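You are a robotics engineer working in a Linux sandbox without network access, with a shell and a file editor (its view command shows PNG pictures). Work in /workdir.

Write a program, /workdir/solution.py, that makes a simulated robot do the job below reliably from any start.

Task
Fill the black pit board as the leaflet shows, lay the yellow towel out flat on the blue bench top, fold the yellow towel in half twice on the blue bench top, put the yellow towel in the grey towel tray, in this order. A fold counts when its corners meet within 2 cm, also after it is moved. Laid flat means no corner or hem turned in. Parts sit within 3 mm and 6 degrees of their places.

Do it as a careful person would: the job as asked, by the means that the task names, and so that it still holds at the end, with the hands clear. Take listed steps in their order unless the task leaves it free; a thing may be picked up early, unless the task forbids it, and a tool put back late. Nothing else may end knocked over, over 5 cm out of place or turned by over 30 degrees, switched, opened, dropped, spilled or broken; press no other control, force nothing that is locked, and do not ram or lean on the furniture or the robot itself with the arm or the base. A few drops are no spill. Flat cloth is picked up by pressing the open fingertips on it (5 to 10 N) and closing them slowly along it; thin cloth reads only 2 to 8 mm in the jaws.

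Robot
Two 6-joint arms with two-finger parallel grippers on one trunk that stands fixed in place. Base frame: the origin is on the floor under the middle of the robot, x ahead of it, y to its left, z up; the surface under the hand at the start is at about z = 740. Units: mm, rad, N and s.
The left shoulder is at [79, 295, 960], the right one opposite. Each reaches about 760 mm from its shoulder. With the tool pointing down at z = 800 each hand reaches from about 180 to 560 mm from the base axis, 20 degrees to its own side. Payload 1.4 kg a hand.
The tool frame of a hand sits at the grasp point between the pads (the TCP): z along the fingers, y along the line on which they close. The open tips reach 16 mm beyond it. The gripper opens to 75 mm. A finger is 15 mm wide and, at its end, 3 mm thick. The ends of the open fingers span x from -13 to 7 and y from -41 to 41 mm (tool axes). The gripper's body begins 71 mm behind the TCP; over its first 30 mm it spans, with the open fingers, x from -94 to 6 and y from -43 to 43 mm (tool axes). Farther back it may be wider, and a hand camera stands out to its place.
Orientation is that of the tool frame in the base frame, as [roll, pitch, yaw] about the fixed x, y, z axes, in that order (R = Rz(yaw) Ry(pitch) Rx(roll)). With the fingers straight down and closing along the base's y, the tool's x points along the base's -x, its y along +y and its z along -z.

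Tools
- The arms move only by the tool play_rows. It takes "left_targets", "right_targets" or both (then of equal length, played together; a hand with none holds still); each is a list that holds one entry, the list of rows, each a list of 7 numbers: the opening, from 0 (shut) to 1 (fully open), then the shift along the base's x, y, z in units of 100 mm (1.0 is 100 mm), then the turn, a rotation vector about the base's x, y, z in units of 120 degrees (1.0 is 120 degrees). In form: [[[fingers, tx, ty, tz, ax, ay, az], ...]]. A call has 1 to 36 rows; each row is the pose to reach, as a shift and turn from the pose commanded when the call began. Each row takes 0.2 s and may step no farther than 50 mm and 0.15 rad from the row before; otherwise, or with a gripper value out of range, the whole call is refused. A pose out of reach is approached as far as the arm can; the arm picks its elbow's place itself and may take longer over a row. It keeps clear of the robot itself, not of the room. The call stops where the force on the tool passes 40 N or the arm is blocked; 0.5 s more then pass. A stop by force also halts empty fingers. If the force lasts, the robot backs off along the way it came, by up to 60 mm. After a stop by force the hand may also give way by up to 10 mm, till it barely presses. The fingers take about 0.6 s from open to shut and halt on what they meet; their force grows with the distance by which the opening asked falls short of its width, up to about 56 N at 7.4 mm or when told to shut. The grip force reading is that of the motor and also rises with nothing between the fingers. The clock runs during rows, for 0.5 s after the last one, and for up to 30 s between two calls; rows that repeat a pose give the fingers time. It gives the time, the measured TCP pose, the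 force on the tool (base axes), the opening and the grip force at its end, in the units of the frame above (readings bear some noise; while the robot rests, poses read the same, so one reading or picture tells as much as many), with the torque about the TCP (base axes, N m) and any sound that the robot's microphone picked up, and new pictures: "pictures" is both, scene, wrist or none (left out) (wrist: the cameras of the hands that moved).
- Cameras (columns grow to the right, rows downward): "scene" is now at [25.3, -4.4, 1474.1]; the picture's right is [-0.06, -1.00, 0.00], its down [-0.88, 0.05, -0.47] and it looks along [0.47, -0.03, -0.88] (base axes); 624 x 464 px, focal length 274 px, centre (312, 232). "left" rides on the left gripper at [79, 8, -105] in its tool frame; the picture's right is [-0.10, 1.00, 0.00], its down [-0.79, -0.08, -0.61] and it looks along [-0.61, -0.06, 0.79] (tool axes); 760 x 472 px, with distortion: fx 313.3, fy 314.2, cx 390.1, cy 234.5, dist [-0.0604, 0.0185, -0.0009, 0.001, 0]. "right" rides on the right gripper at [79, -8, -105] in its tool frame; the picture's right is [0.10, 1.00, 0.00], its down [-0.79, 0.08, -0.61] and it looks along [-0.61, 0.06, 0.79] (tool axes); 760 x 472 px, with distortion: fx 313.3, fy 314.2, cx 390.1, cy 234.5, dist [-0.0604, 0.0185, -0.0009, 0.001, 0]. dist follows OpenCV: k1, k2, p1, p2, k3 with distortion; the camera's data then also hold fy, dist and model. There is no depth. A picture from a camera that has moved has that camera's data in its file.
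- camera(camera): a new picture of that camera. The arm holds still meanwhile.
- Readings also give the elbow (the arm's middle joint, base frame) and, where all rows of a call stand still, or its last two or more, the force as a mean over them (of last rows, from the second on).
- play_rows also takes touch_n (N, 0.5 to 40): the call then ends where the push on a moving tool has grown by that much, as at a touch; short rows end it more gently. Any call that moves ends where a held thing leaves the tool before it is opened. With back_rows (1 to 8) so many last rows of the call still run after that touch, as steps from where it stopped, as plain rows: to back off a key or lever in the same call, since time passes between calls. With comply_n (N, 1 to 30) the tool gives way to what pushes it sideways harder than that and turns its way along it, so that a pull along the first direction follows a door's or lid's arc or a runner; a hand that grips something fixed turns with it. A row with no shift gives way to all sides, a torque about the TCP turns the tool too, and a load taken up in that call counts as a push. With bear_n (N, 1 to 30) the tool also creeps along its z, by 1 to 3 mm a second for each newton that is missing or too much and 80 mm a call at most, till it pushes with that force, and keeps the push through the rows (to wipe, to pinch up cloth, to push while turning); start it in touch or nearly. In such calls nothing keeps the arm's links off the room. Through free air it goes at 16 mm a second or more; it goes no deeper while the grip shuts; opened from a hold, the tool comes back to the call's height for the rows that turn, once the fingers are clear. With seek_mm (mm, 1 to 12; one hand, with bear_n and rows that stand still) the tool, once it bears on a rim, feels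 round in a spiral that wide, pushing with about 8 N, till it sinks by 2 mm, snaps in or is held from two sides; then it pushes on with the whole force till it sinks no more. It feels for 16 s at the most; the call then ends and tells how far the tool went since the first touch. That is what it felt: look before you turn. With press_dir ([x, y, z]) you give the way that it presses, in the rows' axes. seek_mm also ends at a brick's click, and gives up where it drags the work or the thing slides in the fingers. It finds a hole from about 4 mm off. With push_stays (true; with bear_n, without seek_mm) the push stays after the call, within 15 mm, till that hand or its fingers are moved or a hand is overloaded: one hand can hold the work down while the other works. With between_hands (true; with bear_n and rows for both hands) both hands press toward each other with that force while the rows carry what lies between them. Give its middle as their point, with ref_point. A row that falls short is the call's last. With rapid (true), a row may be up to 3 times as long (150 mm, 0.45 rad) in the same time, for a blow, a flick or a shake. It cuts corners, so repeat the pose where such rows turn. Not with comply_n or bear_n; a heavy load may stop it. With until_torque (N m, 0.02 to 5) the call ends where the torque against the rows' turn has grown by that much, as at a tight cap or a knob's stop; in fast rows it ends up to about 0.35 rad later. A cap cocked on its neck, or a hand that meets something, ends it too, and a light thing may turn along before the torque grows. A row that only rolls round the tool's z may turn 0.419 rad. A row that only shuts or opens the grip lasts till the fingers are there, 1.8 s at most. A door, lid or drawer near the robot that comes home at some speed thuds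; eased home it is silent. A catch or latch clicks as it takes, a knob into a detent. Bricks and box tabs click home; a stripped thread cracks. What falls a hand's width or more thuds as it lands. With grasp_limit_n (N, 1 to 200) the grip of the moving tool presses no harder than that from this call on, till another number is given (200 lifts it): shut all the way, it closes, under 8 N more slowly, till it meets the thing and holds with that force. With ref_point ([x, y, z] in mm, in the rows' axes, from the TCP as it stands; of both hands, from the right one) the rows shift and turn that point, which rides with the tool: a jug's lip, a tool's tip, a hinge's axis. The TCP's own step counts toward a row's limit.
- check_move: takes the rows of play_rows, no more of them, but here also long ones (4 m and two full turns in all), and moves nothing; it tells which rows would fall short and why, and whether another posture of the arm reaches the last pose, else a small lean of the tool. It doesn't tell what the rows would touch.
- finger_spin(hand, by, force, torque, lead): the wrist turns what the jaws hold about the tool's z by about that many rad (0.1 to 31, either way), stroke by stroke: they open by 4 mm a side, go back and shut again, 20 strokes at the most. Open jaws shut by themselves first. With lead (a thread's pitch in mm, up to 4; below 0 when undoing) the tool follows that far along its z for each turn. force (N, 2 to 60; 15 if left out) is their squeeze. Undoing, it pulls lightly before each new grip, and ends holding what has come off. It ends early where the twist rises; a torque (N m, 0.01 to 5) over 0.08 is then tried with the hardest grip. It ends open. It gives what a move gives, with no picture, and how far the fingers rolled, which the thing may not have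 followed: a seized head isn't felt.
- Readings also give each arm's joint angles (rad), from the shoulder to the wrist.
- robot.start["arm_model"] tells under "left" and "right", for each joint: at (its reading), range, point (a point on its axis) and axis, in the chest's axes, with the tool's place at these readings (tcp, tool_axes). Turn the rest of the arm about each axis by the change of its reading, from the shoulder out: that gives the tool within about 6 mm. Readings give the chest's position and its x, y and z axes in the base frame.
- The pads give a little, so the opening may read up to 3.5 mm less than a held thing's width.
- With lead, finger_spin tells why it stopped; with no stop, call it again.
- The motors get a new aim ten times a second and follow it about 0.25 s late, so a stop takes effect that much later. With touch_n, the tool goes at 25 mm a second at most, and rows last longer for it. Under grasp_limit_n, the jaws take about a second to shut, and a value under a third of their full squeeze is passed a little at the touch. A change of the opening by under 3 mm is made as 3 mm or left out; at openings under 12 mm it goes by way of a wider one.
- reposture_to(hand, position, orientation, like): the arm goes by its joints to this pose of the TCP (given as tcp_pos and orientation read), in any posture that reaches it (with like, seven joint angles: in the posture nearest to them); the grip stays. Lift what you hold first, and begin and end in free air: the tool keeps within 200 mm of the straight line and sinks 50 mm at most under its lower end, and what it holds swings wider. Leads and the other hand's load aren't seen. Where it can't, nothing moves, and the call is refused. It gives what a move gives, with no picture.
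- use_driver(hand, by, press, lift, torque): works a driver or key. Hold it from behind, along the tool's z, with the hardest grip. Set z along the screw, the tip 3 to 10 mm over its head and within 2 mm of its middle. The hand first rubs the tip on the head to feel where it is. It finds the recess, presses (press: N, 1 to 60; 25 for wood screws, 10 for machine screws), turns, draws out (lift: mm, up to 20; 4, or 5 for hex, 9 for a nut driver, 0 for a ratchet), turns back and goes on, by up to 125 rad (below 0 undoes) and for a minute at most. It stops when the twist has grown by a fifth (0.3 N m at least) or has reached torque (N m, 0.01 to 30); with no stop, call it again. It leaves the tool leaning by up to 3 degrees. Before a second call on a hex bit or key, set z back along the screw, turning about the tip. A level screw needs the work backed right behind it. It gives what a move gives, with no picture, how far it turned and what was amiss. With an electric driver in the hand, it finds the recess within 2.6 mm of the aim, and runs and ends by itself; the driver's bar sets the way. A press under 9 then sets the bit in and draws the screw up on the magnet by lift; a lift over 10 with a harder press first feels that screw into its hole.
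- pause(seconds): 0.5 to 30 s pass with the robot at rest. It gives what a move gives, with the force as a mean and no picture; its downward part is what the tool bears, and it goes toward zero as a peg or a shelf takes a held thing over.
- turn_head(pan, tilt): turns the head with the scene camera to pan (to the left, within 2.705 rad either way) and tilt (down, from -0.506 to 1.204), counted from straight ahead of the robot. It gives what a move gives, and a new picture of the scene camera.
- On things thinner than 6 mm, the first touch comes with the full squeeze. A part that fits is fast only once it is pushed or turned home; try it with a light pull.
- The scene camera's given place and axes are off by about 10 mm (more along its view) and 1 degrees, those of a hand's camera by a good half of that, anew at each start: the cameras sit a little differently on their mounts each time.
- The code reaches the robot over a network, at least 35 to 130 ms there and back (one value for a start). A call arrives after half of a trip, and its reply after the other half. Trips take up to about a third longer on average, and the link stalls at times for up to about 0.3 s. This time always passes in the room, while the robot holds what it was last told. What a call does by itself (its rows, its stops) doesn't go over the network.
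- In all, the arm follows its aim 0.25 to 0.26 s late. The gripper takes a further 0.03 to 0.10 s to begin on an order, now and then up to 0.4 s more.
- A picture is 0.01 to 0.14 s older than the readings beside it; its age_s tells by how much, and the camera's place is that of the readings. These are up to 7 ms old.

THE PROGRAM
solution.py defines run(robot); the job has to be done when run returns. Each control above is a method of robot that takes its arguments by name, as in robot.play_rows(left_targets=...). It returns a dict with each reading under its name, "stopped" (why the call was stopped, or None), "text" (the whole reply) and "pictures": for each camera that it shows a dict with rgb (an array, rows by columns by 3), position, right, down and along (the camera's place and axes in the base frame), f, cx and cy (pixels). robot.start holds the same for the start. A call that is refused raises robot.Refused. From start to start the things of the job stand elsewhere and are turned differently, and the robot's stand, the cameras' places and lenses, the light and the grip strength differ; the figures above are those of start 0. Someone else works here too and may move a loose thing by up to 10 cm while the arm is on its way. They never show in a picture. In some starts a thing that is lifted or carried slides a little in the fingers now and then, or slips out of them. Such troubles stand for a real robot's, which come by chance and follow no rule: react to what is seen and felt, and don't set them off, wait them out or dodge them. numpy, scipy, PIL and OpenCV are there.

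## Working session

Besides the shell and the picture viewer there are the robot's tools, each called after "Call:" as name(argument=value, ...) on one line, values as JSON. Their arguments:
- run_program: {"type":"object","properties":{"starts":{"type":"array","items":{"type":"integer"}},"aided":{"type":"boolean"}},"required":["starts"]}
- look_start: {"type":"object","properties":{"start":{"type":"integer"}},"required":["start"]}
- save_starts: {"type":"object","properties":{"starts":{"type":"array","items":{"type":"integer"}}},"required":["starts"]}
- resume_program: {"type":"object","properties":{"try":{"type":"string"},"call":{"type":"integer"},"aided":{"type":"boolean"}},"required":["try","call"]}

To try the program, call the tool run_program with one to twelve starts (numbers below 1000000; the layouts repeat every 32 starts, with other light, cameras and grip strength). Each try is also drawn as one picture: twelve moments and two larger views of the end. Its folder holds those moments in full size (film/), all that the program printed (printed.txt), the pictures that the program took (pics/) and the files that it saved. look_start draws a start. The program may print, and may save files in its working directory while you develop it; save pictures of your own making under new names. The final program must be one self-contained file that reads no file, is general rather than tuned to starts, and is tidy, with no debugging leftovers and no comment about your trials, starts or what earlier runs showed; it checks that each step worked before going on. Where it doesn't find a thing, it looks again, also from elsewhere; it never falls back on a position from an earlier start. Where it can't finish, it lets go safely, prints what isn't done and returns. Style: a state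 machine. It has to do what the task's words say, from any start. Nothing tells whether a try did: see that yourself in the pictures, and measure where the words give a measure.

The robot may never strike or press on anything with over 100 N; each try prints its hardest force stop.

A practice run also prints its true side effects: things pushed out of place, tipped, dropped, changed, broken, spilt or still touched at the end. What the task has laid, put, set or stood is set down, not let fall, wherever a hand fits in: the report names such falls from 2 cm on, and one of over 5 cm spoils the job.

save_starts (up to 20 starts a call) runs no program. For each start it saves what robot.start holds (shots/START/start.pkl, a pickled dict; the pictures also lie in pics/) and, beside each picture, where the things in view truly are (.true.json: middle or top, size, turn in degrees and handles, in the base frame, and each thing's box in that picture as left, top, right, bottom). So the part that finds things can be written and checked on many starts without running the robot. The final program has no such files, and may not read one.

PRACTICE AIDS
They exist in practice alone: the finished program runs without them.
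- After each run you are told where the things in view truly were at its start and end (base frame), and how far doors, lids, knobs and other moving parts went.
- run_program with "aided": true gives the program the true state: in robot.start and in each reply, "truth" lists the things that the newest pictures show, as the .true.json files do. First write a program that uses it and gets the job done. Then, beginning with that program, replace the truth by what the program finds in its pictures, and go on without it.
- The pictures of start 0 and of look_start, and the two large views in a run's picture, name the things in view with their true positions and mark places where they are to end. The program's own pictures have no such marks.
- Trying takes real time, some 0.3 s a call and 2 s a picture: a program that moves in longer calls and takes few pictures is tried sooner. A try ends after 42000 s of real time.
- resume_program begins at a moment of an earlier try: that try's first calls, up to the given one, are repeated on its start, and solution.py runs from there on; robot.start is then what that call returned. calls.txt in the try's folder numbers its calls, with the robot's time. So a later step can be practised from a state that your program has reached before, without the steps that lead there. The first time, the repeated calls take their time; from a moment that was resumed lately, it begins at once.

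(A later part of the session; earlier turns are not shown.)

Call:
run_program(starts=[453,460,463,464,466,468,469,471,472,475,476,479], aided=true)

```text
start 453: the program ran to its end; ended at 945 s after 638 calls; force stops 0; side effects: none; picture: runs/041_start453/film.png
truly, at the start (base frame, mm): black pit board middle [623.0, 263.0, 763.0], turned 102.0 degrees; red wheel nut middle [435.0, -18.0, 750.0], turned 4.0 degrees; red wheel nut middle [444.0, 410.0, 750.0], turned -121.0 degrees; blue wheel nut middle [680.0, 80.0, 750.0], turned 133.0 degrees; blue wheel nut middle [423.0, 280.0, 750.0], turned 69.0 degrees; wheel nut socket middle [492.0, 51.0, 761.0], turned 179.0 degrees; orange paint marker middle [357.0, -329.0, 747.0], turned 4.0 degrees; green valve tool middle [381.0, -169.0, 746.0], turned -170.0 degrees; tyre pressure tester middle [412.0, -403.0, 747.0], turned -10.0 degrees; yellow towel middle [541.0, -138.0, 760.0], its own corners [[515.0, -80.0, 743.0], [428.0, -172.0, 743.0], [689.0, -210.0, 759.0], [545.0, -37.0, 746.0]], 36% lying open; blue bench top top [648.0, -70.0, 740.0], turned -90.0 degrees; tray top [558.0, -325.0, 744.0], turned -87.0 degrees; grey towel tray middle [558.0, -325.0, 752.0], turned -87.0 degrees
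truly, at the end (base frame, mm): black pit board middle [606.0, 259.0, 763.0], turned 102.0 degrees; red wheel nut middle [662.0, 185.0, 764.0], turned -17.0 degrees; red wheel nut middle [584.0, 169.0, 764.0], turned -78.0 degrees; blue wheel nut middle [628.0, 349.0, 764.0], turned 160.0 degrees; blue wheel nut middle [550.0, 333.0, 764.0], turned 161.0 degrees; wheel nut socket middle [643.0, 266.0, 775.0], turned -81.0 degrees; orange paint marker middle [574.0, 213.0, 817.0], turned 120.0 degrees; green valve tool middle [565.0, 249.0, 800.0], turned 72.0 degrees; tyre pressure tester middle [559.0, 288.0, 818.0], turned 113.0 degrees; yellow towel middle [551.0, -326.0, 757.0], its own corners [[474.0, -260.0, 757.0], [483.0, -253.0, 755.0], [480.0, -260.0, 747.0], [476.0, -264.0, 767.0]], 26% lying open; blue bench top top [648.0, -70.0, 740.0], turned -90.0 degrees; tray top [558.0, -325.0, 744.0], turned -87.0 degrees
The board is filled, and the folded towel lies in the tray.

start 460: the program ran to its end; ended at 1124 s after 799 calls; force stops 1, the hardest at 42 N; side effects: pk gauge on the floor; picture: runs/041_start460/film.png
truly, at the start (base frame, mm): black pit board middle [579.0, 300.0, 763.0], turned 98.0 degrees; red wheel nut middle [310.0, 531.0, 750.0], turned 30.0 degrees; red wheel nut middle [403.0, 247.0, 750.0], turned -158.0 degrees; blue wheel nut middle [394.0, 475.0, 750.0], turned -123.0 degrees; blue wheel nut middle [393.0, 160.0, 750.0], turned -75.0 degrees; wheel nut socket middle [308.0, 340.0, 761.0], turned -170.0 degrees; orange paint marker middle [317.0, -342.0, 747.0], turned 0.0 degrees; green valve tool middle [376.0, -112.0, 746.0], turned -161.0 degrees; tyre pressure tester middle [373.0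, -328.0, 747.0], turned 5.0 degrees; yellow towel middle [512.0, 2.0, 757.0], its own corners [[480.0, 39.0, 743.0], [401.0, -36.0, 743.0], [650.0, -95.0, 743.0], [507.0, 109.0, 746.0]], 45% lying open; blue bench top top [598.0, 30.0, 740.0], turned -90.0 degrees; grey towel tray middle [580.0, -257.0, 752.0], turned -72.0 degrees
truly, at the end (base frame, mm): black pit board middle [579.0, 300.0, 763.0], turned 98.0 degrees; red wheel nut middle [551.0, 212.0, 764.0], turned -143.0 degrees; red wheel nut middle [629.0, 223.0, 764.0], turned 158.0 degrees; blue wheel nut middle [607.0, 389.0, 764.0], turned -82.0 degrees; blue wheel nut middle [528.0, 378.0, 764.0], turned 97.0 degrees; wheel nut socket middle [616.0, 306.0, 775.0], turned 96.0 degrees; orange paint marker middle [543.0, 258.0, 817.0], turned 134.0 degrees; green valve tool middle [537.0, 295.0, 800.0], turned 54.0 degrees; yellow towel middle [579.0, -256.0, 757.0], its own corners [[490.0, -214.0, 754.0], [487.0, -216.0, 747.0], [485.0, -231.0, 770.0], [487.0, -216.0, 765.0]], 27% lying open; blue bench top top [598.0, 30.0, 740.0], turned -90.0 degrees; tray top [582.0, -260.0, 744.0], turned -73.0 degrees
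Setback: DROPPED.
Setback: the socket did not go home.
Setback: the socket did not go home.
Setback: the pressure tester did not go home.
Setback: the pressure tester is not in the jaws.
Setback: the arm was stopped on its way.
Setback: the arm was stopped on its way.
Setback: the arm was stopped on its way.
Setback: the arm was stopped on its way.
Setback: the pressure tester cannot be taken where it lies.
Setback: the pressure tester cannot be taken where it lies.
The board is filled, and the folded towel lies in the tray.

start 463: the program ran to its end; ended at 1235 s after 784 calls; force stops 6, the hardest at 69 N; side effects: none; picture: runs/041_start463/film.png
truly, at the start (base frame, mm): black pit board middle [528.0, 266.0, 763.0], turned 68.0 degrees; red wheel nut middle [267.0, 435.0, 750.0], turned -25.0 degrees; red wheel nut middle [339.0, 146.0, 750.0], turned 77.0 degrees; blue wheel nut middle [426.0, 66.0, 750.0], turned 49.0 degrees; blue wheel nut middle [272.0, 324.0, 750.0], turned 60.0 degrees; wheel nut socket middle [277.0, 240.0, 761.0], turned 20.0 degrees; orange paint marker middle [280.0, -421.0, 747.0], turned 9.0 degrees; green valve tool middle [291.0, -207.0, 746.0], turned 167.0 degrees; tyre pressure tester middle [345.0, -331.0, 747.0], turned 8.0 degrees; yellow towel middle [492.0, -145.0, 757.0], its own corners [[457.0, -73.0, 743.0], [375.0, -159.0, 743.0], [623.0, -245.0, 743.0], [506.0, -35.0, 745.0]], 42% lying open; blue bench top top [548.0, -70.0, 740.0], turned -90.0 degrees; tray top [545.0, -389.0, 744.0], turned -72.0 degrees; grey towel tray middle [545.0, -389.0, 752.0], turned -72.0 degrees
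truly, at the end (base frame, mm): black pit board middle [528.0, 266.0, 763.0], turned 68.0 degrees; red wheel nut middle [459.0, 203.0, 764.0], turned -111.0 degrees; red wheel nut middle [217.0, 64.0, 750.0], turned -128.0 degrees; blue wheel nut middle [596.0, 329.0, 764.0], turned 70.0 degrees; blue wheel nut middle [522.0, 359.0, 764.0], turned -52.0 degrees; wheel nut socket middle [563.0, 252.0, 775.0], turned 158.0 degrees; orange paint marker middle [475.0, 247.0, 817.0], turned 102.0 degrees; green valve tool middle [488.0, 281.0, 800.0], turned 114.0 degrees; tyre pressure tester middle [505.0, 316.0, 818.0], turned 79.0 degrees; yellow towel middle [535.0, -386.0, 756.0], its own corners [[450.0, -332.0, 757.0], [453.0, -327.0, 753.0], [452.0, -330.0, 747.0], [453.0, -345.0, 765.0]], 26% lying open; blue bench top top [548.0, -70.0, 740.0], turned -90.0 degrees; tray top [545.0, -389.0, 744.0], turned -72.0 degrees
Setback: the red wheel nut is not in the jaws.
Setback: the arm met something.
Setback: the arm met something.
Setback: the arm met something.
Setback: the arm met something.
Setback: the arm met something.
Setback: the arm was stopped on its way.
Setback: DROPPED.
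Setback: the towel is not where it was seen.
Not done: the towel is not in the tray, or the tray is not back in its place.

start 464: the program ran to its end; ended at 534 s after 383 calls; force stops 0; side effects: none; picture: runs/041_start464/film.png
truly, at the start (base frame, mm): black pit board middle [572.0, 188.0, 763.0], turned 142.0 degrees; red wheel nut middle [363.0, 298.0, 750.0], turned 109.0 degrees; red wheel nut middle [459.0, 525.0, 750.0], turned 57.0 degrees; blue wheel nut middle [589.0, 409.0, 750.0], turned 14.0 degrees; blue wheel nut middle [369.0, 93.0, 750.0], turned 1.0 degrees; wheel nut socket middle [437.0, -99.0, 761.0], turned -77.0 degrees; orange paint marker middle [363.0, -414.0, 747.0], turned 1.0 degrees; green valve tool middle [433.0, -210.0, 746.0], turned 146.0 degrees; tyre pressure tester middle [416.0, -380.0, 747.0], turned -2.0 degrees; yellow towel middle [574.0, -140.0, 760.0], its own corners [[492.0, -100.0, 743.0], [479.0, -197.0, 743.0], [727.0, -152.0, 743.0], [553.0, -39.0, 748.0]], 33% lying open; blue bench top top [648.0, -70.0, 740.0], turned -90.0 degrees; grey towel tray middle [629.0, -397.0, 752.0], turned -72.0 degrees
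truly, at the end (base frame, mm): black pit board middle [572.0, 188.0, 763.0], turned 142.0 degrees; red wheel nut middle [663.0, 168.0, 764.0], turned 7.0 degrees; red wheel nut middle [614.0, 105.0, 764.0], turned -38.0 degrees; blue wheel nut middle [530.0, 271.0, 764.0], turned -38.0 degrees; blue wheel nut middle [481.0, 208.0, 764.0], turned 22.0 degrees; wheel nut socket middle [596.0, 218.0, 775.0], turned -38.0 degrees; orange paint marker middle [577.0, 132.0, 817.0], turned 84.0 degrees; green valve tool middle [546.0, 156.0, 800.0], turned -112.0 degrees; tyre pressure tester middle [518.0, 177.0, 818.0], turned 47.0 degrees; yellow towel middle [623.0, -386.0, 757.0], its own corners [[535.0, -334.0, 748.0], [540.0, -333.0, 754.0], [537.0, -336.0, 763.0], [540.0, -344.0, 769.0]], 26% lying open; blue bench top top [648.0, -70.0, 740.0], turned -90.0 degrees; tray top [629.0, -397.0, 744.0], turned -72.0 degrees
The board is filled, and the folded towel lies in the tray.

start 466: the program ran to its end; ended at 742 s after 537 calls; force stops 1, the hardest at 40 N; side effects: none; picture: runs/041_start466/film.png
truly, at the start (base frame, mm): black pit board middle [587.0, 244.0, 763.0], turned -78.0 degrees; red wheel nut middle [326.0, 248.0, 750.0], turned 99.0 degrees; red wheel nut middle [471.0, 33.0, 750.0], turned -158.0 degrees; blue wheel nut middle [329.0, 7.0, 750.0], turned 48.0 degrees; blue wheel nut middle [307.0, 368.0, 750.0], turned 82.0 degrees; wheel nut socket middle [342.0, -120.0, 761.0], turned -14.0 degrees; orange paint marker middle [321.0, -395.0, 747.0], turned -12.0 degrees; green valve tool middle [375.0, -245.0, 746.0], turned 178.0 degrees; tyre pressure tester middle [394.0, -505.0, 747.0], turned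 2.0 degrees; yellow towel middle [584.0, -177.0, 757.0], its own corners [[525.0, -146.0, 743.0], [479.0, -248.0, 743.0], [728.0, -190.0, 743.0], [566.0, -58.0, 744.0]], 42% lying open; blue bench top top [598.0, -120.0, 740.0], turned -90.0 degrees; tray top [571.0, -403.0, 744.0], turned -110.0 degrees; grey towel tray middle [571.0, -403.0, 752.0], turned -110.0 degrees
truly, at the end (base frame, mm): black pit board middle [584.0, 244.0, 763.0], turned -78.0 degrees; red wheel nut middle [527.0, 317.0, 764.0], turned 163.0 degrees; red wheel nut middle [605.0, 334.0, 764.0], turned -78.0 degrees; blue wheel nut middle [641.0, 170.0, 764.0], turned 163.0 degrees; blue wheel nut middle [563.0, 153.0, 764.0], turned 162.0 degrees; wheel nut socket middle [547.0, 235.0, 775.0], turned -77.0 degrees; orange paint marker middle [618.0, 290.0, 817.0], turned 106.0 degrees; green valve tool middle [626.0, 253.0, 800.0], turned 87.0 degrees; tyre pressure tester middle [636.0, 216.0, 818.0], turned 97.0 degrees; yellow towel middle [569.0, -396.0, 756.0], its own corners [[527.0, -304.0, 757.0], [533.0, -300.0, 754.0], [533.0, -302.0, 747.0], [521.0, -316.0, 766.0]], 27% lying open; blue bench top top [598.0, -120.0, 740.0], turned -90.0 degrees; tray top [571.0, -403.0, 744.0], turned -110.0 degrees
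Setback: DROPPED.
Setback: the arm met something.
The board is filled, and the folded towel lies in the tray.

start 468: the program ran to its end; ended at 585 s after 423 calls; force stops 0; side effects: none; picture: runs/041_start468/film.png
truly, at the start (base frame, mm): black pit board middle [556.0, 356.0, 763.0], turned -162.0 degrees; red wheel nut middle [481.0, 520.0, 750.0], turned -69.0 degrees; red wheel nut middle [456.0, 119.0, 750.0], turned 137.0 degrees; blue wheel nut middle [353.0, 430.0, 750.0], turned -7.0 degrees; blue wheel nut middle [356.0, 167.0, 750.0], turned -101.0 degrees; wheel nut socket middle [569.0, 195.0, 761.0], turned -68.0 degrees; orange paint marker middle [417.0, -319.0, 747.0], turned 5.0 degrees; green valve tool middle [354.0, -60.0, 746.0], turned 177.0 degrees; tyre pressure tester middle [494.0, -332.0, 747.0], turned 18.0 degrees; yellow towel middle [550.0, -31.0, 760.0], its own corners [[537.0, 31.0, 743.0], [430.0, -29.0, 743.0], [667.0, -123.0, 743.0], [616.0, 64.0, 745.0]], 34% lying open; blue bench top top [648.0, 30.0, 740.0], turned -90.0 degrees; tray top [705.0, -289.0, 744.0], turned -73.0 degrees
truly, at the end (base frame, mm): black pit board middle [556.0, 356.0, 763.0], turned -162.0 degrees; red wheel nut middle [624.0, 420.0, 764.0], turned -102.0 degrees; red wheel nut middle [648.0, 343.0, 764.0], turned 77.0 degrees; blue wheel nut middle [488.0, 293.0, 764.0], turned -43.0 degrees; blue wheel nut middle [464.0, 369.0, 764.0], turned 18.0 degrees; wheel nut socket middle [545.0, 393.0, 775.0], turned -74.0 degrees; orange paint marker middle [605.0, 329.0, 817.0], turned 142.0 degrees; green valve tool middle [569.0, 316.0, 800.0], turned 94.0 degrees; tyre pressure tester middle [533.0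, 302.0, 818.0], turned 29.0 degrees; yellow towel middle [700.0, -287.0, 757.0], its own corners [[633.0, -220.0, 752.0], [628.0, -224.0, 748.0], [626.0, -222.0, 768.0], [623.0, -213.0, 763.0]], 26% lying open; blue bench top top [648.0, 30.0, 740.0], turned -90.0 degrees; tray top [705.0, -289.0, 744.0], turned -73.0 degrees
The board is filled, and the folded towel lies in the tray.

start 469: the program ran to its end; ended at 583 s after 397 calls; force stops 0; side effects: none; picture: runs/041_start469/film.png
truly, at the start (base frame, mm): black pit board middle [512.0, 301.0, 763.0], turned 98.0 degrees; red wheel nut middle [380.0, 500.0, 750.0], turned 179.0 degrees; red wheel nut middle [321.0, 89.0, 750.0], turned 46.0 degrees; blue wheel nut middle [326.0, 386.0, 750.0], turned -14.0 degrees; blue wheel nut middle [369.0, 307.0, 750.0], turned -110.0 degrees; wheel nut socket middle [279.0, 247.0, 761.0], turned -109.0 degrees; orange paint marker middle [254.0, -262.0, 747.0], turned -11.0 degrees; green valve tool middle [351.0, -35.0, 746.0], turned -179.0 degrees; tyre pressure tester middle [314.0, -217.0, 747.0], turned -4.0 degrees; yellow towel middle [490.0, -36.0, 757.0], its own corners [[471.0, 21.0, 743.0], [367.0, -42.0, 743.0], [598.0, -154.0, 743.0], [560.0, 99.0, 745.0]], 46% lying open; blue bench top top [548.0, 30.0, 740.0], turned -90.0 degrees; tray top [470.0, -273.0, 744.0], turned -85.0 degrees; grey towel tray middle [470.0, -273.0, 752.0], turned -85.0 degrees; leaflet middle [737.0, 319.0, 873.0], turned -87.0 degrees
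truly, at the end (base frame, mm): black pit board middle [512.0, 301.0, 763.0], turned 98.0 degrees; red wheel nut middle [563.0, 223.0, 764.0], turned 157.0 degrees; red wheel nut middle [484.0, 213.0, 764.0], turned 158.0 degrees; blue wheel nut middle [462.0, 379.0, 764.0], turned 38.0 degrees; blue wheel nut middle [541.0, 390.0, 764.0], turned -23.0 degrees; wheel nut socket middle [550.0, 306.0, 775.0], turned 8.0 degrees; orange paint marker middle [477.0, 259.0, 817.0], turned 133.0 degrees; green valve tool middle [471.0, 296.0, 800.0], turned 23.0 degrees; tyre pressure tester middle [467.0, 331.0, 818.0], turned 20.0 degrees; yellow towel middle [466.0, -264.0, 756.0], its own corners [[388.0, -200.0, 747.0], [392.0, -195.0, 753.0], [389.0, -203.0, 760.0], [392.0, -206.0, 767.0]], 26% lying open; blue bench top top [548.0, 30.0, 740.0], turned -90.0 degrees; tray top [471.0, -274.0, 744.0], turned -85.0 degrees
Setback: DROPPED.
The board is filled, and the folded towel lies in the tray.

start 471: the program ran to its end; ended at 885 s after 577 calls; force stops 0; side effects: none; picture: runs/041_start471/film.png
truly, at the start (base frame, mm): black pit board middle [526.0, 323.0, 763.0], turned -119.0 degrees; red wheel nut middle [255.0, 308.0, 750.0], turned 157.0 degrees; red wheel nut middle [409.0, 506.0, 750.0], turned -174.0 degrees; blue wheel nut middle [541.0, 91.0, 750.0], turned -92.0 degrees; blue wheel nut middle [398.0, 131.0, 750.0], turned -163.0 degrees; wheel nut socket middle [344.0, 229.0, 761.0], turned 92.0 degrees; orange paint marker middle [247.0, -368.0, 747.0], turned -7.0 degrees; green valve tool middle [248.0, -179.0, 746.0], turned -169.0 degrees; tyre pressure tester middle [326.0, -351.0, 747.0], turned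 -18.0 degrees; yellow towel middle [492.0, -66.0, 759.0], its own corners [[471.0, -21.0, 743.0], [379.0, -75.0, 743.0], [619.0, -179.0, 745.0], [515.0, 25.0, 748.0]], 41% lying open; blue bench top top [548.0, -20.0, 740.0], turned -90.0 degrees; tray top [592.0, -311.0, 744.0], turned -120.0 degrees
truly, at the end (base frame, mm): black pit board middle [526.0, 323.0, 763.0], turned -119.0 degrees; red wheel nut middle [602.0, 378.0, 764.0], turned -89.0 degrees; red wheel nut middle [531.0, 416.0, 764.0], turned -179.0 degrees; blue wheel nut middle [521.0, 231.0, 764.0], turned -179.0 degrees; blue wheel nut middle [450.0, 269.0, 764.0], turned 120.0 degrees; wheel nut socket middle [493.0, 343.0, 775.0], turned 154.0 degrees; orange paint marker middle [582.0, 337.0, 817.0], turned 79.0 degrees; green valve tool middle [562.0, 303.0, 800.0], turned 75.0 degrees; tyre pressure tester middle [546.0, 268.0, 818.0], turned 30.0 degrees; yellow towel middle [442.0, -12.0, 751.0], its own corners [[536.0, -176.0, 772.0], [440.0, -5.0, 743.0], [295.0, 118.0, 744.0], [394.0, 7.0, 754.0]], 47% lying open; blue bench top top [548.0, -20.0, 740.0], turned -90.0 degrees; tray top [592.0, -311.0, 744.0], turned -120.0 degrees
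Setback: the arm was stopped on its way.
Setback: DROPPED.
Setback: the arm was stopped on its way.
Setback: the towel is not where it was seen.
Setback: a pinch has not taken the layers it should.
Setback: the towel is not where it was seen.
Not done: the towel is not folded twice; the towel is not in the tray, or the tray is not back in its place.

start 472: the program ran to its end; ended at 799 s after 592 calls; force stops 0; side effects: none; picture: runs/041_start472/film.png
truly, at the start (base frame, mm): black pit board middle [560.0, 485.0, 763.0], turned 91.0 degrees; red wheel nut middle [317.0, 602.0, 750.0], turned 52.0 degrees; red wheel nut middle [420.0, 505.0, 750.0], turned 94.0 degrees; blue wheel nut middle [424.0, 309.0, 750.0], turned -178.0 degrees; blue wheel nut middle [413.0, 646.0, 750.0], turned -120.0 degrees; wheel nut socket middle [337.0, 279.0, 761.0], turned -9.0 degrees; orange paint marker middle [321.0, -150.0, 747.0], turned -1.0 degrees; green valve tool middle [357.0, 91.0, 746.0], turned 151.0 degrees; tyre pressure tester middle [376.0, -81.0, 747.0], turned -6.0 degrees; yellow towel middle [510.0, 137.0, 758.0], its own corners [[473.0, 192.0, 743.0], [397.0, 104.0, 743.0], [663.0, 66.0, 743.0], [551.0, 283.0, 745.0]], 44% lying open; blue bench top top [598.0, 180.0, 740.0], turned -90.0 degrees; tray top [570.0, -150.0, 744.0], turned -107.0 degrees; grey towel tray middle [570.0, -150.0, 752.0], turned -107.0 degrees
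truly, at the end (base frame, mm): black pit board middle [560.0, 485.0, 763.0], turned 91.0 degrees; red wheel nut middle [601.0, 401.0, 764.0], turned -29.0 degrees; red wheel nut middle [522.0, 400.0, 764.0], turned 152.0 degrees; blue wheel nut middle [519.0, 568.0, 764.0], turned 94.0 degrees; blue wheel nut middle [598.0, 569.0, 764.0], turned -90.0 degrees; wheel nut socket middle [599.0, 486.0, 775.0], turned -89.0 degrees; orange paint marker middle [520.0, 447.0, 817.0], turned 154.0 degrees; green valve tool middle [518.0, 484.0, 800.0], turned -132.0 degrees; tyre pressure tester middle [520.0, 523.0, 818.0], turned 103.0 degrees; yellow towel middle [568.0, -141.0, 757.0], its own corners [[519.0, -55.0, 747.0], [526.0, -53.0, 752.0], [521.0, -50.0, 761.0], [515.0, -63.0, 769.0]], 27% lying open; blue bench top top [598.0, 180.0, 740.0], turned -90.0 degrees; tray top [570.0, -150.0, 744.0], turned -107.0 degrees
Setback: the valve tool is not in the jaws.
Setback: the arm was stopped on its way.
Setback: DROPPED.
Setback: the paint marker did not go home.
The board is filled, and the folded towel lies in the tray.

start 475: the program ran to its end; ended at 911 s after 594 calls; force stops 0; side effects: none; picture: runs/041_start475/film.png
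truly, at the start (base frame, mm): black pit board middle [562.0, 479.0, 763.0], turned 2.0 degrees; red wheel nut middle [382.0, 325.0, 750.0], turned 88.0 degrees; red wheel nut middle [561.0, 338.0, 750.0], turned -166.0 degrees; blue wheel nut middle [291.0, 585.0, 750.0], turned 74.0 degrees; blue wheel nut middle [308.0, 467.0, 750.0], turned -95.0 degrees; wheel nut socket middle [315.0, 259.0, 761.0], turned 84.0 degrees; orange paint marker middle [299.0, -143.0, 747.0], turned -12.0 degrees; green valve tool middle [389.0, 154.0, 746.0], turned -3.0 degrees; tyre pressure tester middle [372.0, -40.0, 747.0], turned 12.0 degrees; yellow towel middle [491.0, 150.0, 757.0], its own corners [[432.0, 246.0, 743.0], [376.0, 94.0, 743.0], [610.0, 39.0, 743.0], [546.0, 240.0, 744.0]], 38% lying open; blue bench top top [598.0, 180.0, 740.0], turned -90.0 degrees; tray top [584.0, -95.0, 744.0], turned -86.0 degrees; grey towel tray middle [584.0, -95.0, 752.0], turned -86.0 degrees
truly, at the end (base frame, mm): black pit board middle [562.0, 479.0, 763.0], turned 2.0 degrees; red wheel nut middle [479.0, 437.0, 764.0], turned -178.0 degrees; red wheel nut middle [477.0, 517.0, 764.0], turned -179.0 degrees; blue wheel nut middle [647.0, 441.0, 764.0], turned 120.0 degrees; blue wheel nut middle [645.0, 521.0, 764.0], turned -57.0 degrees; wheel nut socket middle [562.0, 441.0, 775.0], turned 7.0 degrees; orange paint marker middle [523.0, 521.0, 817.0], turned 156.0 degrees; green valve tool middle [560.0, 521.0, 800.0], turned -73.0 degrees; tyre pressure tester middle [600.0, 523.0, 818.0], turned 118.0 degrees; yellow towel middle [364.0, 219.0, 746.0], its own corners [[294.0, 365.0, 743.0], [299.0, 367.0, 750.0], [293.0, 77.0, 751.0], [293.0, 68.0, 743.0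]], 50% lying open; blue bench top top [598.0, 180.0, 740.0], turned -90.0 degrees; tray top [584.0, -95.0, 744.0], turned -86.0 degrees
Setback: a pinch has not taken the layers it should.
Not done: the towel is not folded twice; the towel is not in the tray, or the tray is not back in its place.

start 476: the program ran to its end; ended at 749 s after 508 calls; force stops 0; side effects: none; picture: runs/041_start476/film.png
truly, at the start (base frame, mm): black pit board middle [550.0, 135.0, 763.0], turned -87.0 degrees; red wheel nut middle [243.0, -45.0, 750.0], turned 3.0 degrees; red wheel nut middle [345.0, 72.0, 750.0], turned 40.0 degrees; blue wheel nut middle [331.0, -30.0, 750.0], turned -50.0 degrees; blue wheel nut middle [296.0, 280.0, 750.0], turned -68.0 degrees; wheel nut socket middle [270.0, -138.0, 761.0], turned 95.0 degrees; orange paint marker middle [328.0, -548.0, 747.0], turned 28.0 degrees; green valve tool middle [378.0, -370.0, 746.0], turned 169.0 degrees; tyre pressure tester middle [327.0, -403.0, 747.0], turned 8.0 degrees; yellow towel middle [479.0, -176.0, 759.0], its own corners [[444.0, -134.0, 743.0], [372.0, -209.0, 743.0], [620.0, -263.0, 743.0], [466.0, -86.0, 756.0]], 40% lying open; blue bench top top [548.0, -170.0, 740.0], turned -90.0 degrees; tray top [539.0, -478.0, 744.0], turned -75.0 degrees; grey towel tray middle [539.0, -478.0, 752.0], turned -75.0 degrees
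truly, at the end (base frame, mm): black pit board middle [550.0, 135.0, 763.0], turned -87.0 degrees; red wheel nut middle [507.0, 218.0, 764.0], turned 33.0 degrees; red wheel nut middle [586.0, 221.0, 764.0], turned 91.0 degrees; blue wheel nut middle [594.0, 53.0, 764.0], turned -84.0 degrees; blue wheel nut middle [514.0, 49.0, 764.0], turned 153.0 degrees; wheel nut socket middle [513.0, 133.0, 775.0], turned -177.0 degrees; orange paint marker middle [592.0, 176.0, 817.0], turned 96.0 degrees; green valve tool middle [592.0, 138.0, 800.0], turned 76.0 degrees; tyre pressure tester middle [597.0, 100.0, 818.0], turned 89.0 degrees; yellow towel middle [540.0, -466.0, 757.0], its own corners [[459.0, -408.0, 763.0], [456.0, -421.0, 769.0], [452.0, -416.0, 748.0], [461.0, -410.0, 752.0]], 26% lying open; blue bench top top [548.0, -170.0, 740.0], turned -90.0 degrees; tray top [539.0, -478.0, 744.0], turned -75.0 degrees
Setback: the towel is not where it was seen.
The board is filled, and the folded towel lies in the tray.

start 479: the program ran to its end; ended at 970 s after 618 calls; force stops 0; side effects: none; picture: runs/041_start479/film.png
truly, at the start (base frame, mm): black pit board middle [561.0, 204.0, 763.0], turned -70.0 degrees; red wheel nut middle [367.0, 198.0, 750.0], turned 6.0 degrees; red wheel nut middle [348.0, 95.0, 750.0], turned -151.0 degrees; blue wheel nut middle [487.0, 9.0, 750.0], turned 48.0 degrees; blue wheel nut middle [368.0, 428.0, 750.0], turned -13.0 degrees; wheel nut socket middle [364.0, -132.0, 761.0], turned 124.0 degrees; orange paint marker middle [309.0, -395.0, 747.0], turned 1.0 degrees; green valve tool middle [386.0, -261.0, 746.0], turned -173.0 degrees; tyre pressure tester middle [370.0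, -497.0, 747.0], turned 3.0 degrees; yellow towel middle [547.0, -186.0, 757.0], its own corners [[499.0, -151.0, 743.0], [450.0, -262.0, 743.0], [714.0, -215.0, 744.0], [505.0, -79.0, 746.0]], 44% lying open; blue bench top top [598.0, -120.0, 740.0], turned -90.0 degrees; tray top [550.0, -401.0, 744.0], turned -95.0 degrees; grey towel tray middle [550.0, -401.0, 752.0], turned -95.0 degrees
truly, at the end (base frame, mm): black pit board middle [561.0, 204.0, 763.0], turned -70.0 degrees; red wheel nut middle [569.0, 297.0, 764.0], turned 50.0 degrees; red wheel nut middle [495.0, 269.0, 764.0], turned 170.0 degrees; blue wheel nut middle [627.0, 139.0, 764.0], turned 171.0 degrees; blue wheel nut middle [552.0, 111.0, 764.0], turned -129.0 degrees; wheel nut socket middle [526.0, 192.0, 775.0], turned 20.0 degrees; orange paint marker middle [589.0, 255.0, 817.0], turned 83.0 degrees; green valve tool middle [601.0, 219.0, 800.0], turned 50.0 degrees; tyre pressure tester middle [616.0, 184.0, 818.0], turned 102.0 degrees; yellow towel middle [495.0, -110.0, 752.0], its own corners [[390.0, -80.0, 746.0], [523.0, -270.0, 745.0], [461.0, -170.0, 743.0], [535.0, 56.0, 772.0]], 41% lying open; blue bench top top [598.0, -120.0, 740.0], turned -90.0 degrees; tray top [550.0, -401.0, 744.0], turned -95.0 degrees
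Setback: the arm was stopped on its way.
Setback: there is no clear way for the arm.
Setback: there is no clear way for the arm.
Setback: there is no clear way for the arm.
Setback: there is no clear way for the arm.
Setback: there is no clear way for the arm.
Setback: a pinch has not taken the layers it should.
Not done: the towel is not folded twice; the towel is not in the tray, or the tray is not back in its place.
```

```bash
cd /workdir; cat dev/seq.sh; dev/seq.sh 041 | cut -c1-420
```

```text
#!/bin/bash
# seq.sh RUN [starts]: short sequence of towel states
r=$1; shift
for d in $( [ $# -gt 0 ] && for s in "$@"; do echo /workdir/runs/${r}_start$s; done || ls -d /workdir/runs/${r}_start*); do echo -n "${d##*start}: "; grep -hE '#[0-9]+ (>|draw_near|slide_tray|PRINT|shut)' $d/log.txt | sed 's/np.float64//g; s/, /,/g; s/array//g' | awk '{ if ($4=="PRINT") printf "[%s %s %s %s] ", $6,$7,$8,$9; else if ($4=="shut") printf "%s ", substr($5,1,1); else if ($4 ~ /^>/) printf "%s%s %s ", $3,$4,$6; else printf "%s ", $4} END {print ""}' | sed 's/lay_out/L/g; s/fold_again/F2/g; s/put_tray_back/IN/g; s/a pinch has not/pinch/g'; done
453: #355>L 0.368 C draw_near #370>L 0.554 C draw_near #385>L 0.565 C draw_near #400>L 0.594 C draw_near #415>L 0.619 C #435>fold 0.990 H #459>F2 0.514 T #475>L 0.381 C #495>L 0.480 C #515>L 0.451 C #535>L 0.520 C #555>L 0.707 C #575>fold 0.989 H #599>F2 0.506 E #615>stow 0.259 S #631>IN 0.270 [board is filled,and the] 
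460: [DROPPED.   ] [the socket did not] [the socket did not] [the pressure tester did] [the pressure tester is] [the arm was stopped] [the arm was stopped] [the arm was stopped] [the arm was stopped] [the pressure tester cannot] [the pressure tester cannot] #674>L 0.431 slide_tray #684>L 0.431 C #704>L 0.955 C #724>fold 1.007 H #748>F2 0.516 E #764>stow 0.280 slide_tray #774>stow 0.280 S #790>IN 0.301 [board is fille
463: [the red wheel nut] [the arm met something.] [the arm met something.] [the arm met something.] [the arm met something.] [the arm met something.] [the arm was stopped] [DROPPED.   ] #476>L 0.400 C draw_near #491>L 0.598 C #511>fold 0.986 H #535>F2 0.502 E #551>stow 0.260 T #567>shake_out 0.279 T #583>L 0.404 [the towel is not] #589>L 0.404 C #609>L 0.526 C #629>L 0.488 C #649>L 0.700 C #670>shake_out 0.472 T #686
464: #281>L 0.313 C draw_near #296>L 0.615 C #316>fold 0.997 H #340>F2 0.515 E #356>stow 0.270 S #372>IN 0.296 [board is filled,and the] 
466: [DROPPED.   ] [the arm met something.] #396>L 0.426 C draw_near #411>L 0.618 C #431>L 0.846 C #451>L 0.655 C #471>fold 0.991 H #495>F2 0.507 E #511>stow 0.263 S #528>IN 0.286 [board is filled,and the] 
468: #300>L 0.334 C #320>L 0.879 C #340>L 0.897 C #360>fold 0.999 H #384>F2 0.518 E #400>stow 0.270 S #416>IN 0.305 [board is filled,and the] 
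469: [DROPPED.   ] #294>L 0.452 slide_tray #304>L 0.462 C #324>fold 0.999 H #348>F2 0.516 E #364>stow 0.267 slide_tray #374>stow 0.266 S #390>IN 0.278 [board is filled,and the] 
471: [the arm was stopped] [DROPPED.   ] [the arm was stopped] #383>L 0.400 C draw_near #398>L 0.576 C #418>fold 0.997 H #442>F2 0.518 E #458>stow 0.272 S #475>shake_out 0.315 T #491>L 0.226 [the towel is not] #498>L 0.227 C [pinch] #515>L 0.237 C #535>L 0.351 C #555>L 0.506 C draw_near #570>shake_out 0.473 [the towel is not] #575>give_up 0.473 [done: the towel is] 
472: [the valve tool is] [the arm was stopped] [DROPPED.   ] [the paint marker did] #489>L 0.413 C draw_near #504>L 0.591 C #524>fold 0.984 H #548>F2 0.510 E #564>stow 0.271 S #581>IN 0.281 [board is filled,and the] 
475: C C #366>L 0.344 C #386>L 0.731 C #406>L 0.679 C #426>L 0.773 C #446>L 0.825 C draw_near #461>L 0.813 C draw_near #476>L 0.818 C draw_near #491>L 0.505 C #511>L 0.675 C #531>L 0.656 C #551>fold 0.999 H [pinch] #568>fold 0.994 H #592>give_up 0.517 [done: the towel is] 
476: #323>L 0.389 C #343>fold 0.997 H #367>F2 0.514 T #383>L 0.366 [the towel is not] #389>L 0.366 C #409>shake_out 0.486 T #425>L 0.341 C #445>fold 0.994 H #469>F2 0.514 E #485>stow 0.266 S #501>IN 0.288 [board is filled,and the] 
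479: [the arm was stopped] #368>L 0.438 C draw_near #383>L 0.765 C #403>L 0.893 C #423>L 0.742 C #443>fold 0.983 H #467>shake_out 0.483 T #483>L 0.347 [there is no clear] #487>L 0.347 [there is no clear] #491>L 0.347 [there is no clear] #495>L 0.347 [there is no clear] #499>L 0.347 [there is no clear] #503>shake_out 0.347 T #519>L 0.360 C #539>L 0.340 C #559>L 0.354 C [pinch] #576>L 0.357 C #596>L 0.409 C #616>give_u
```

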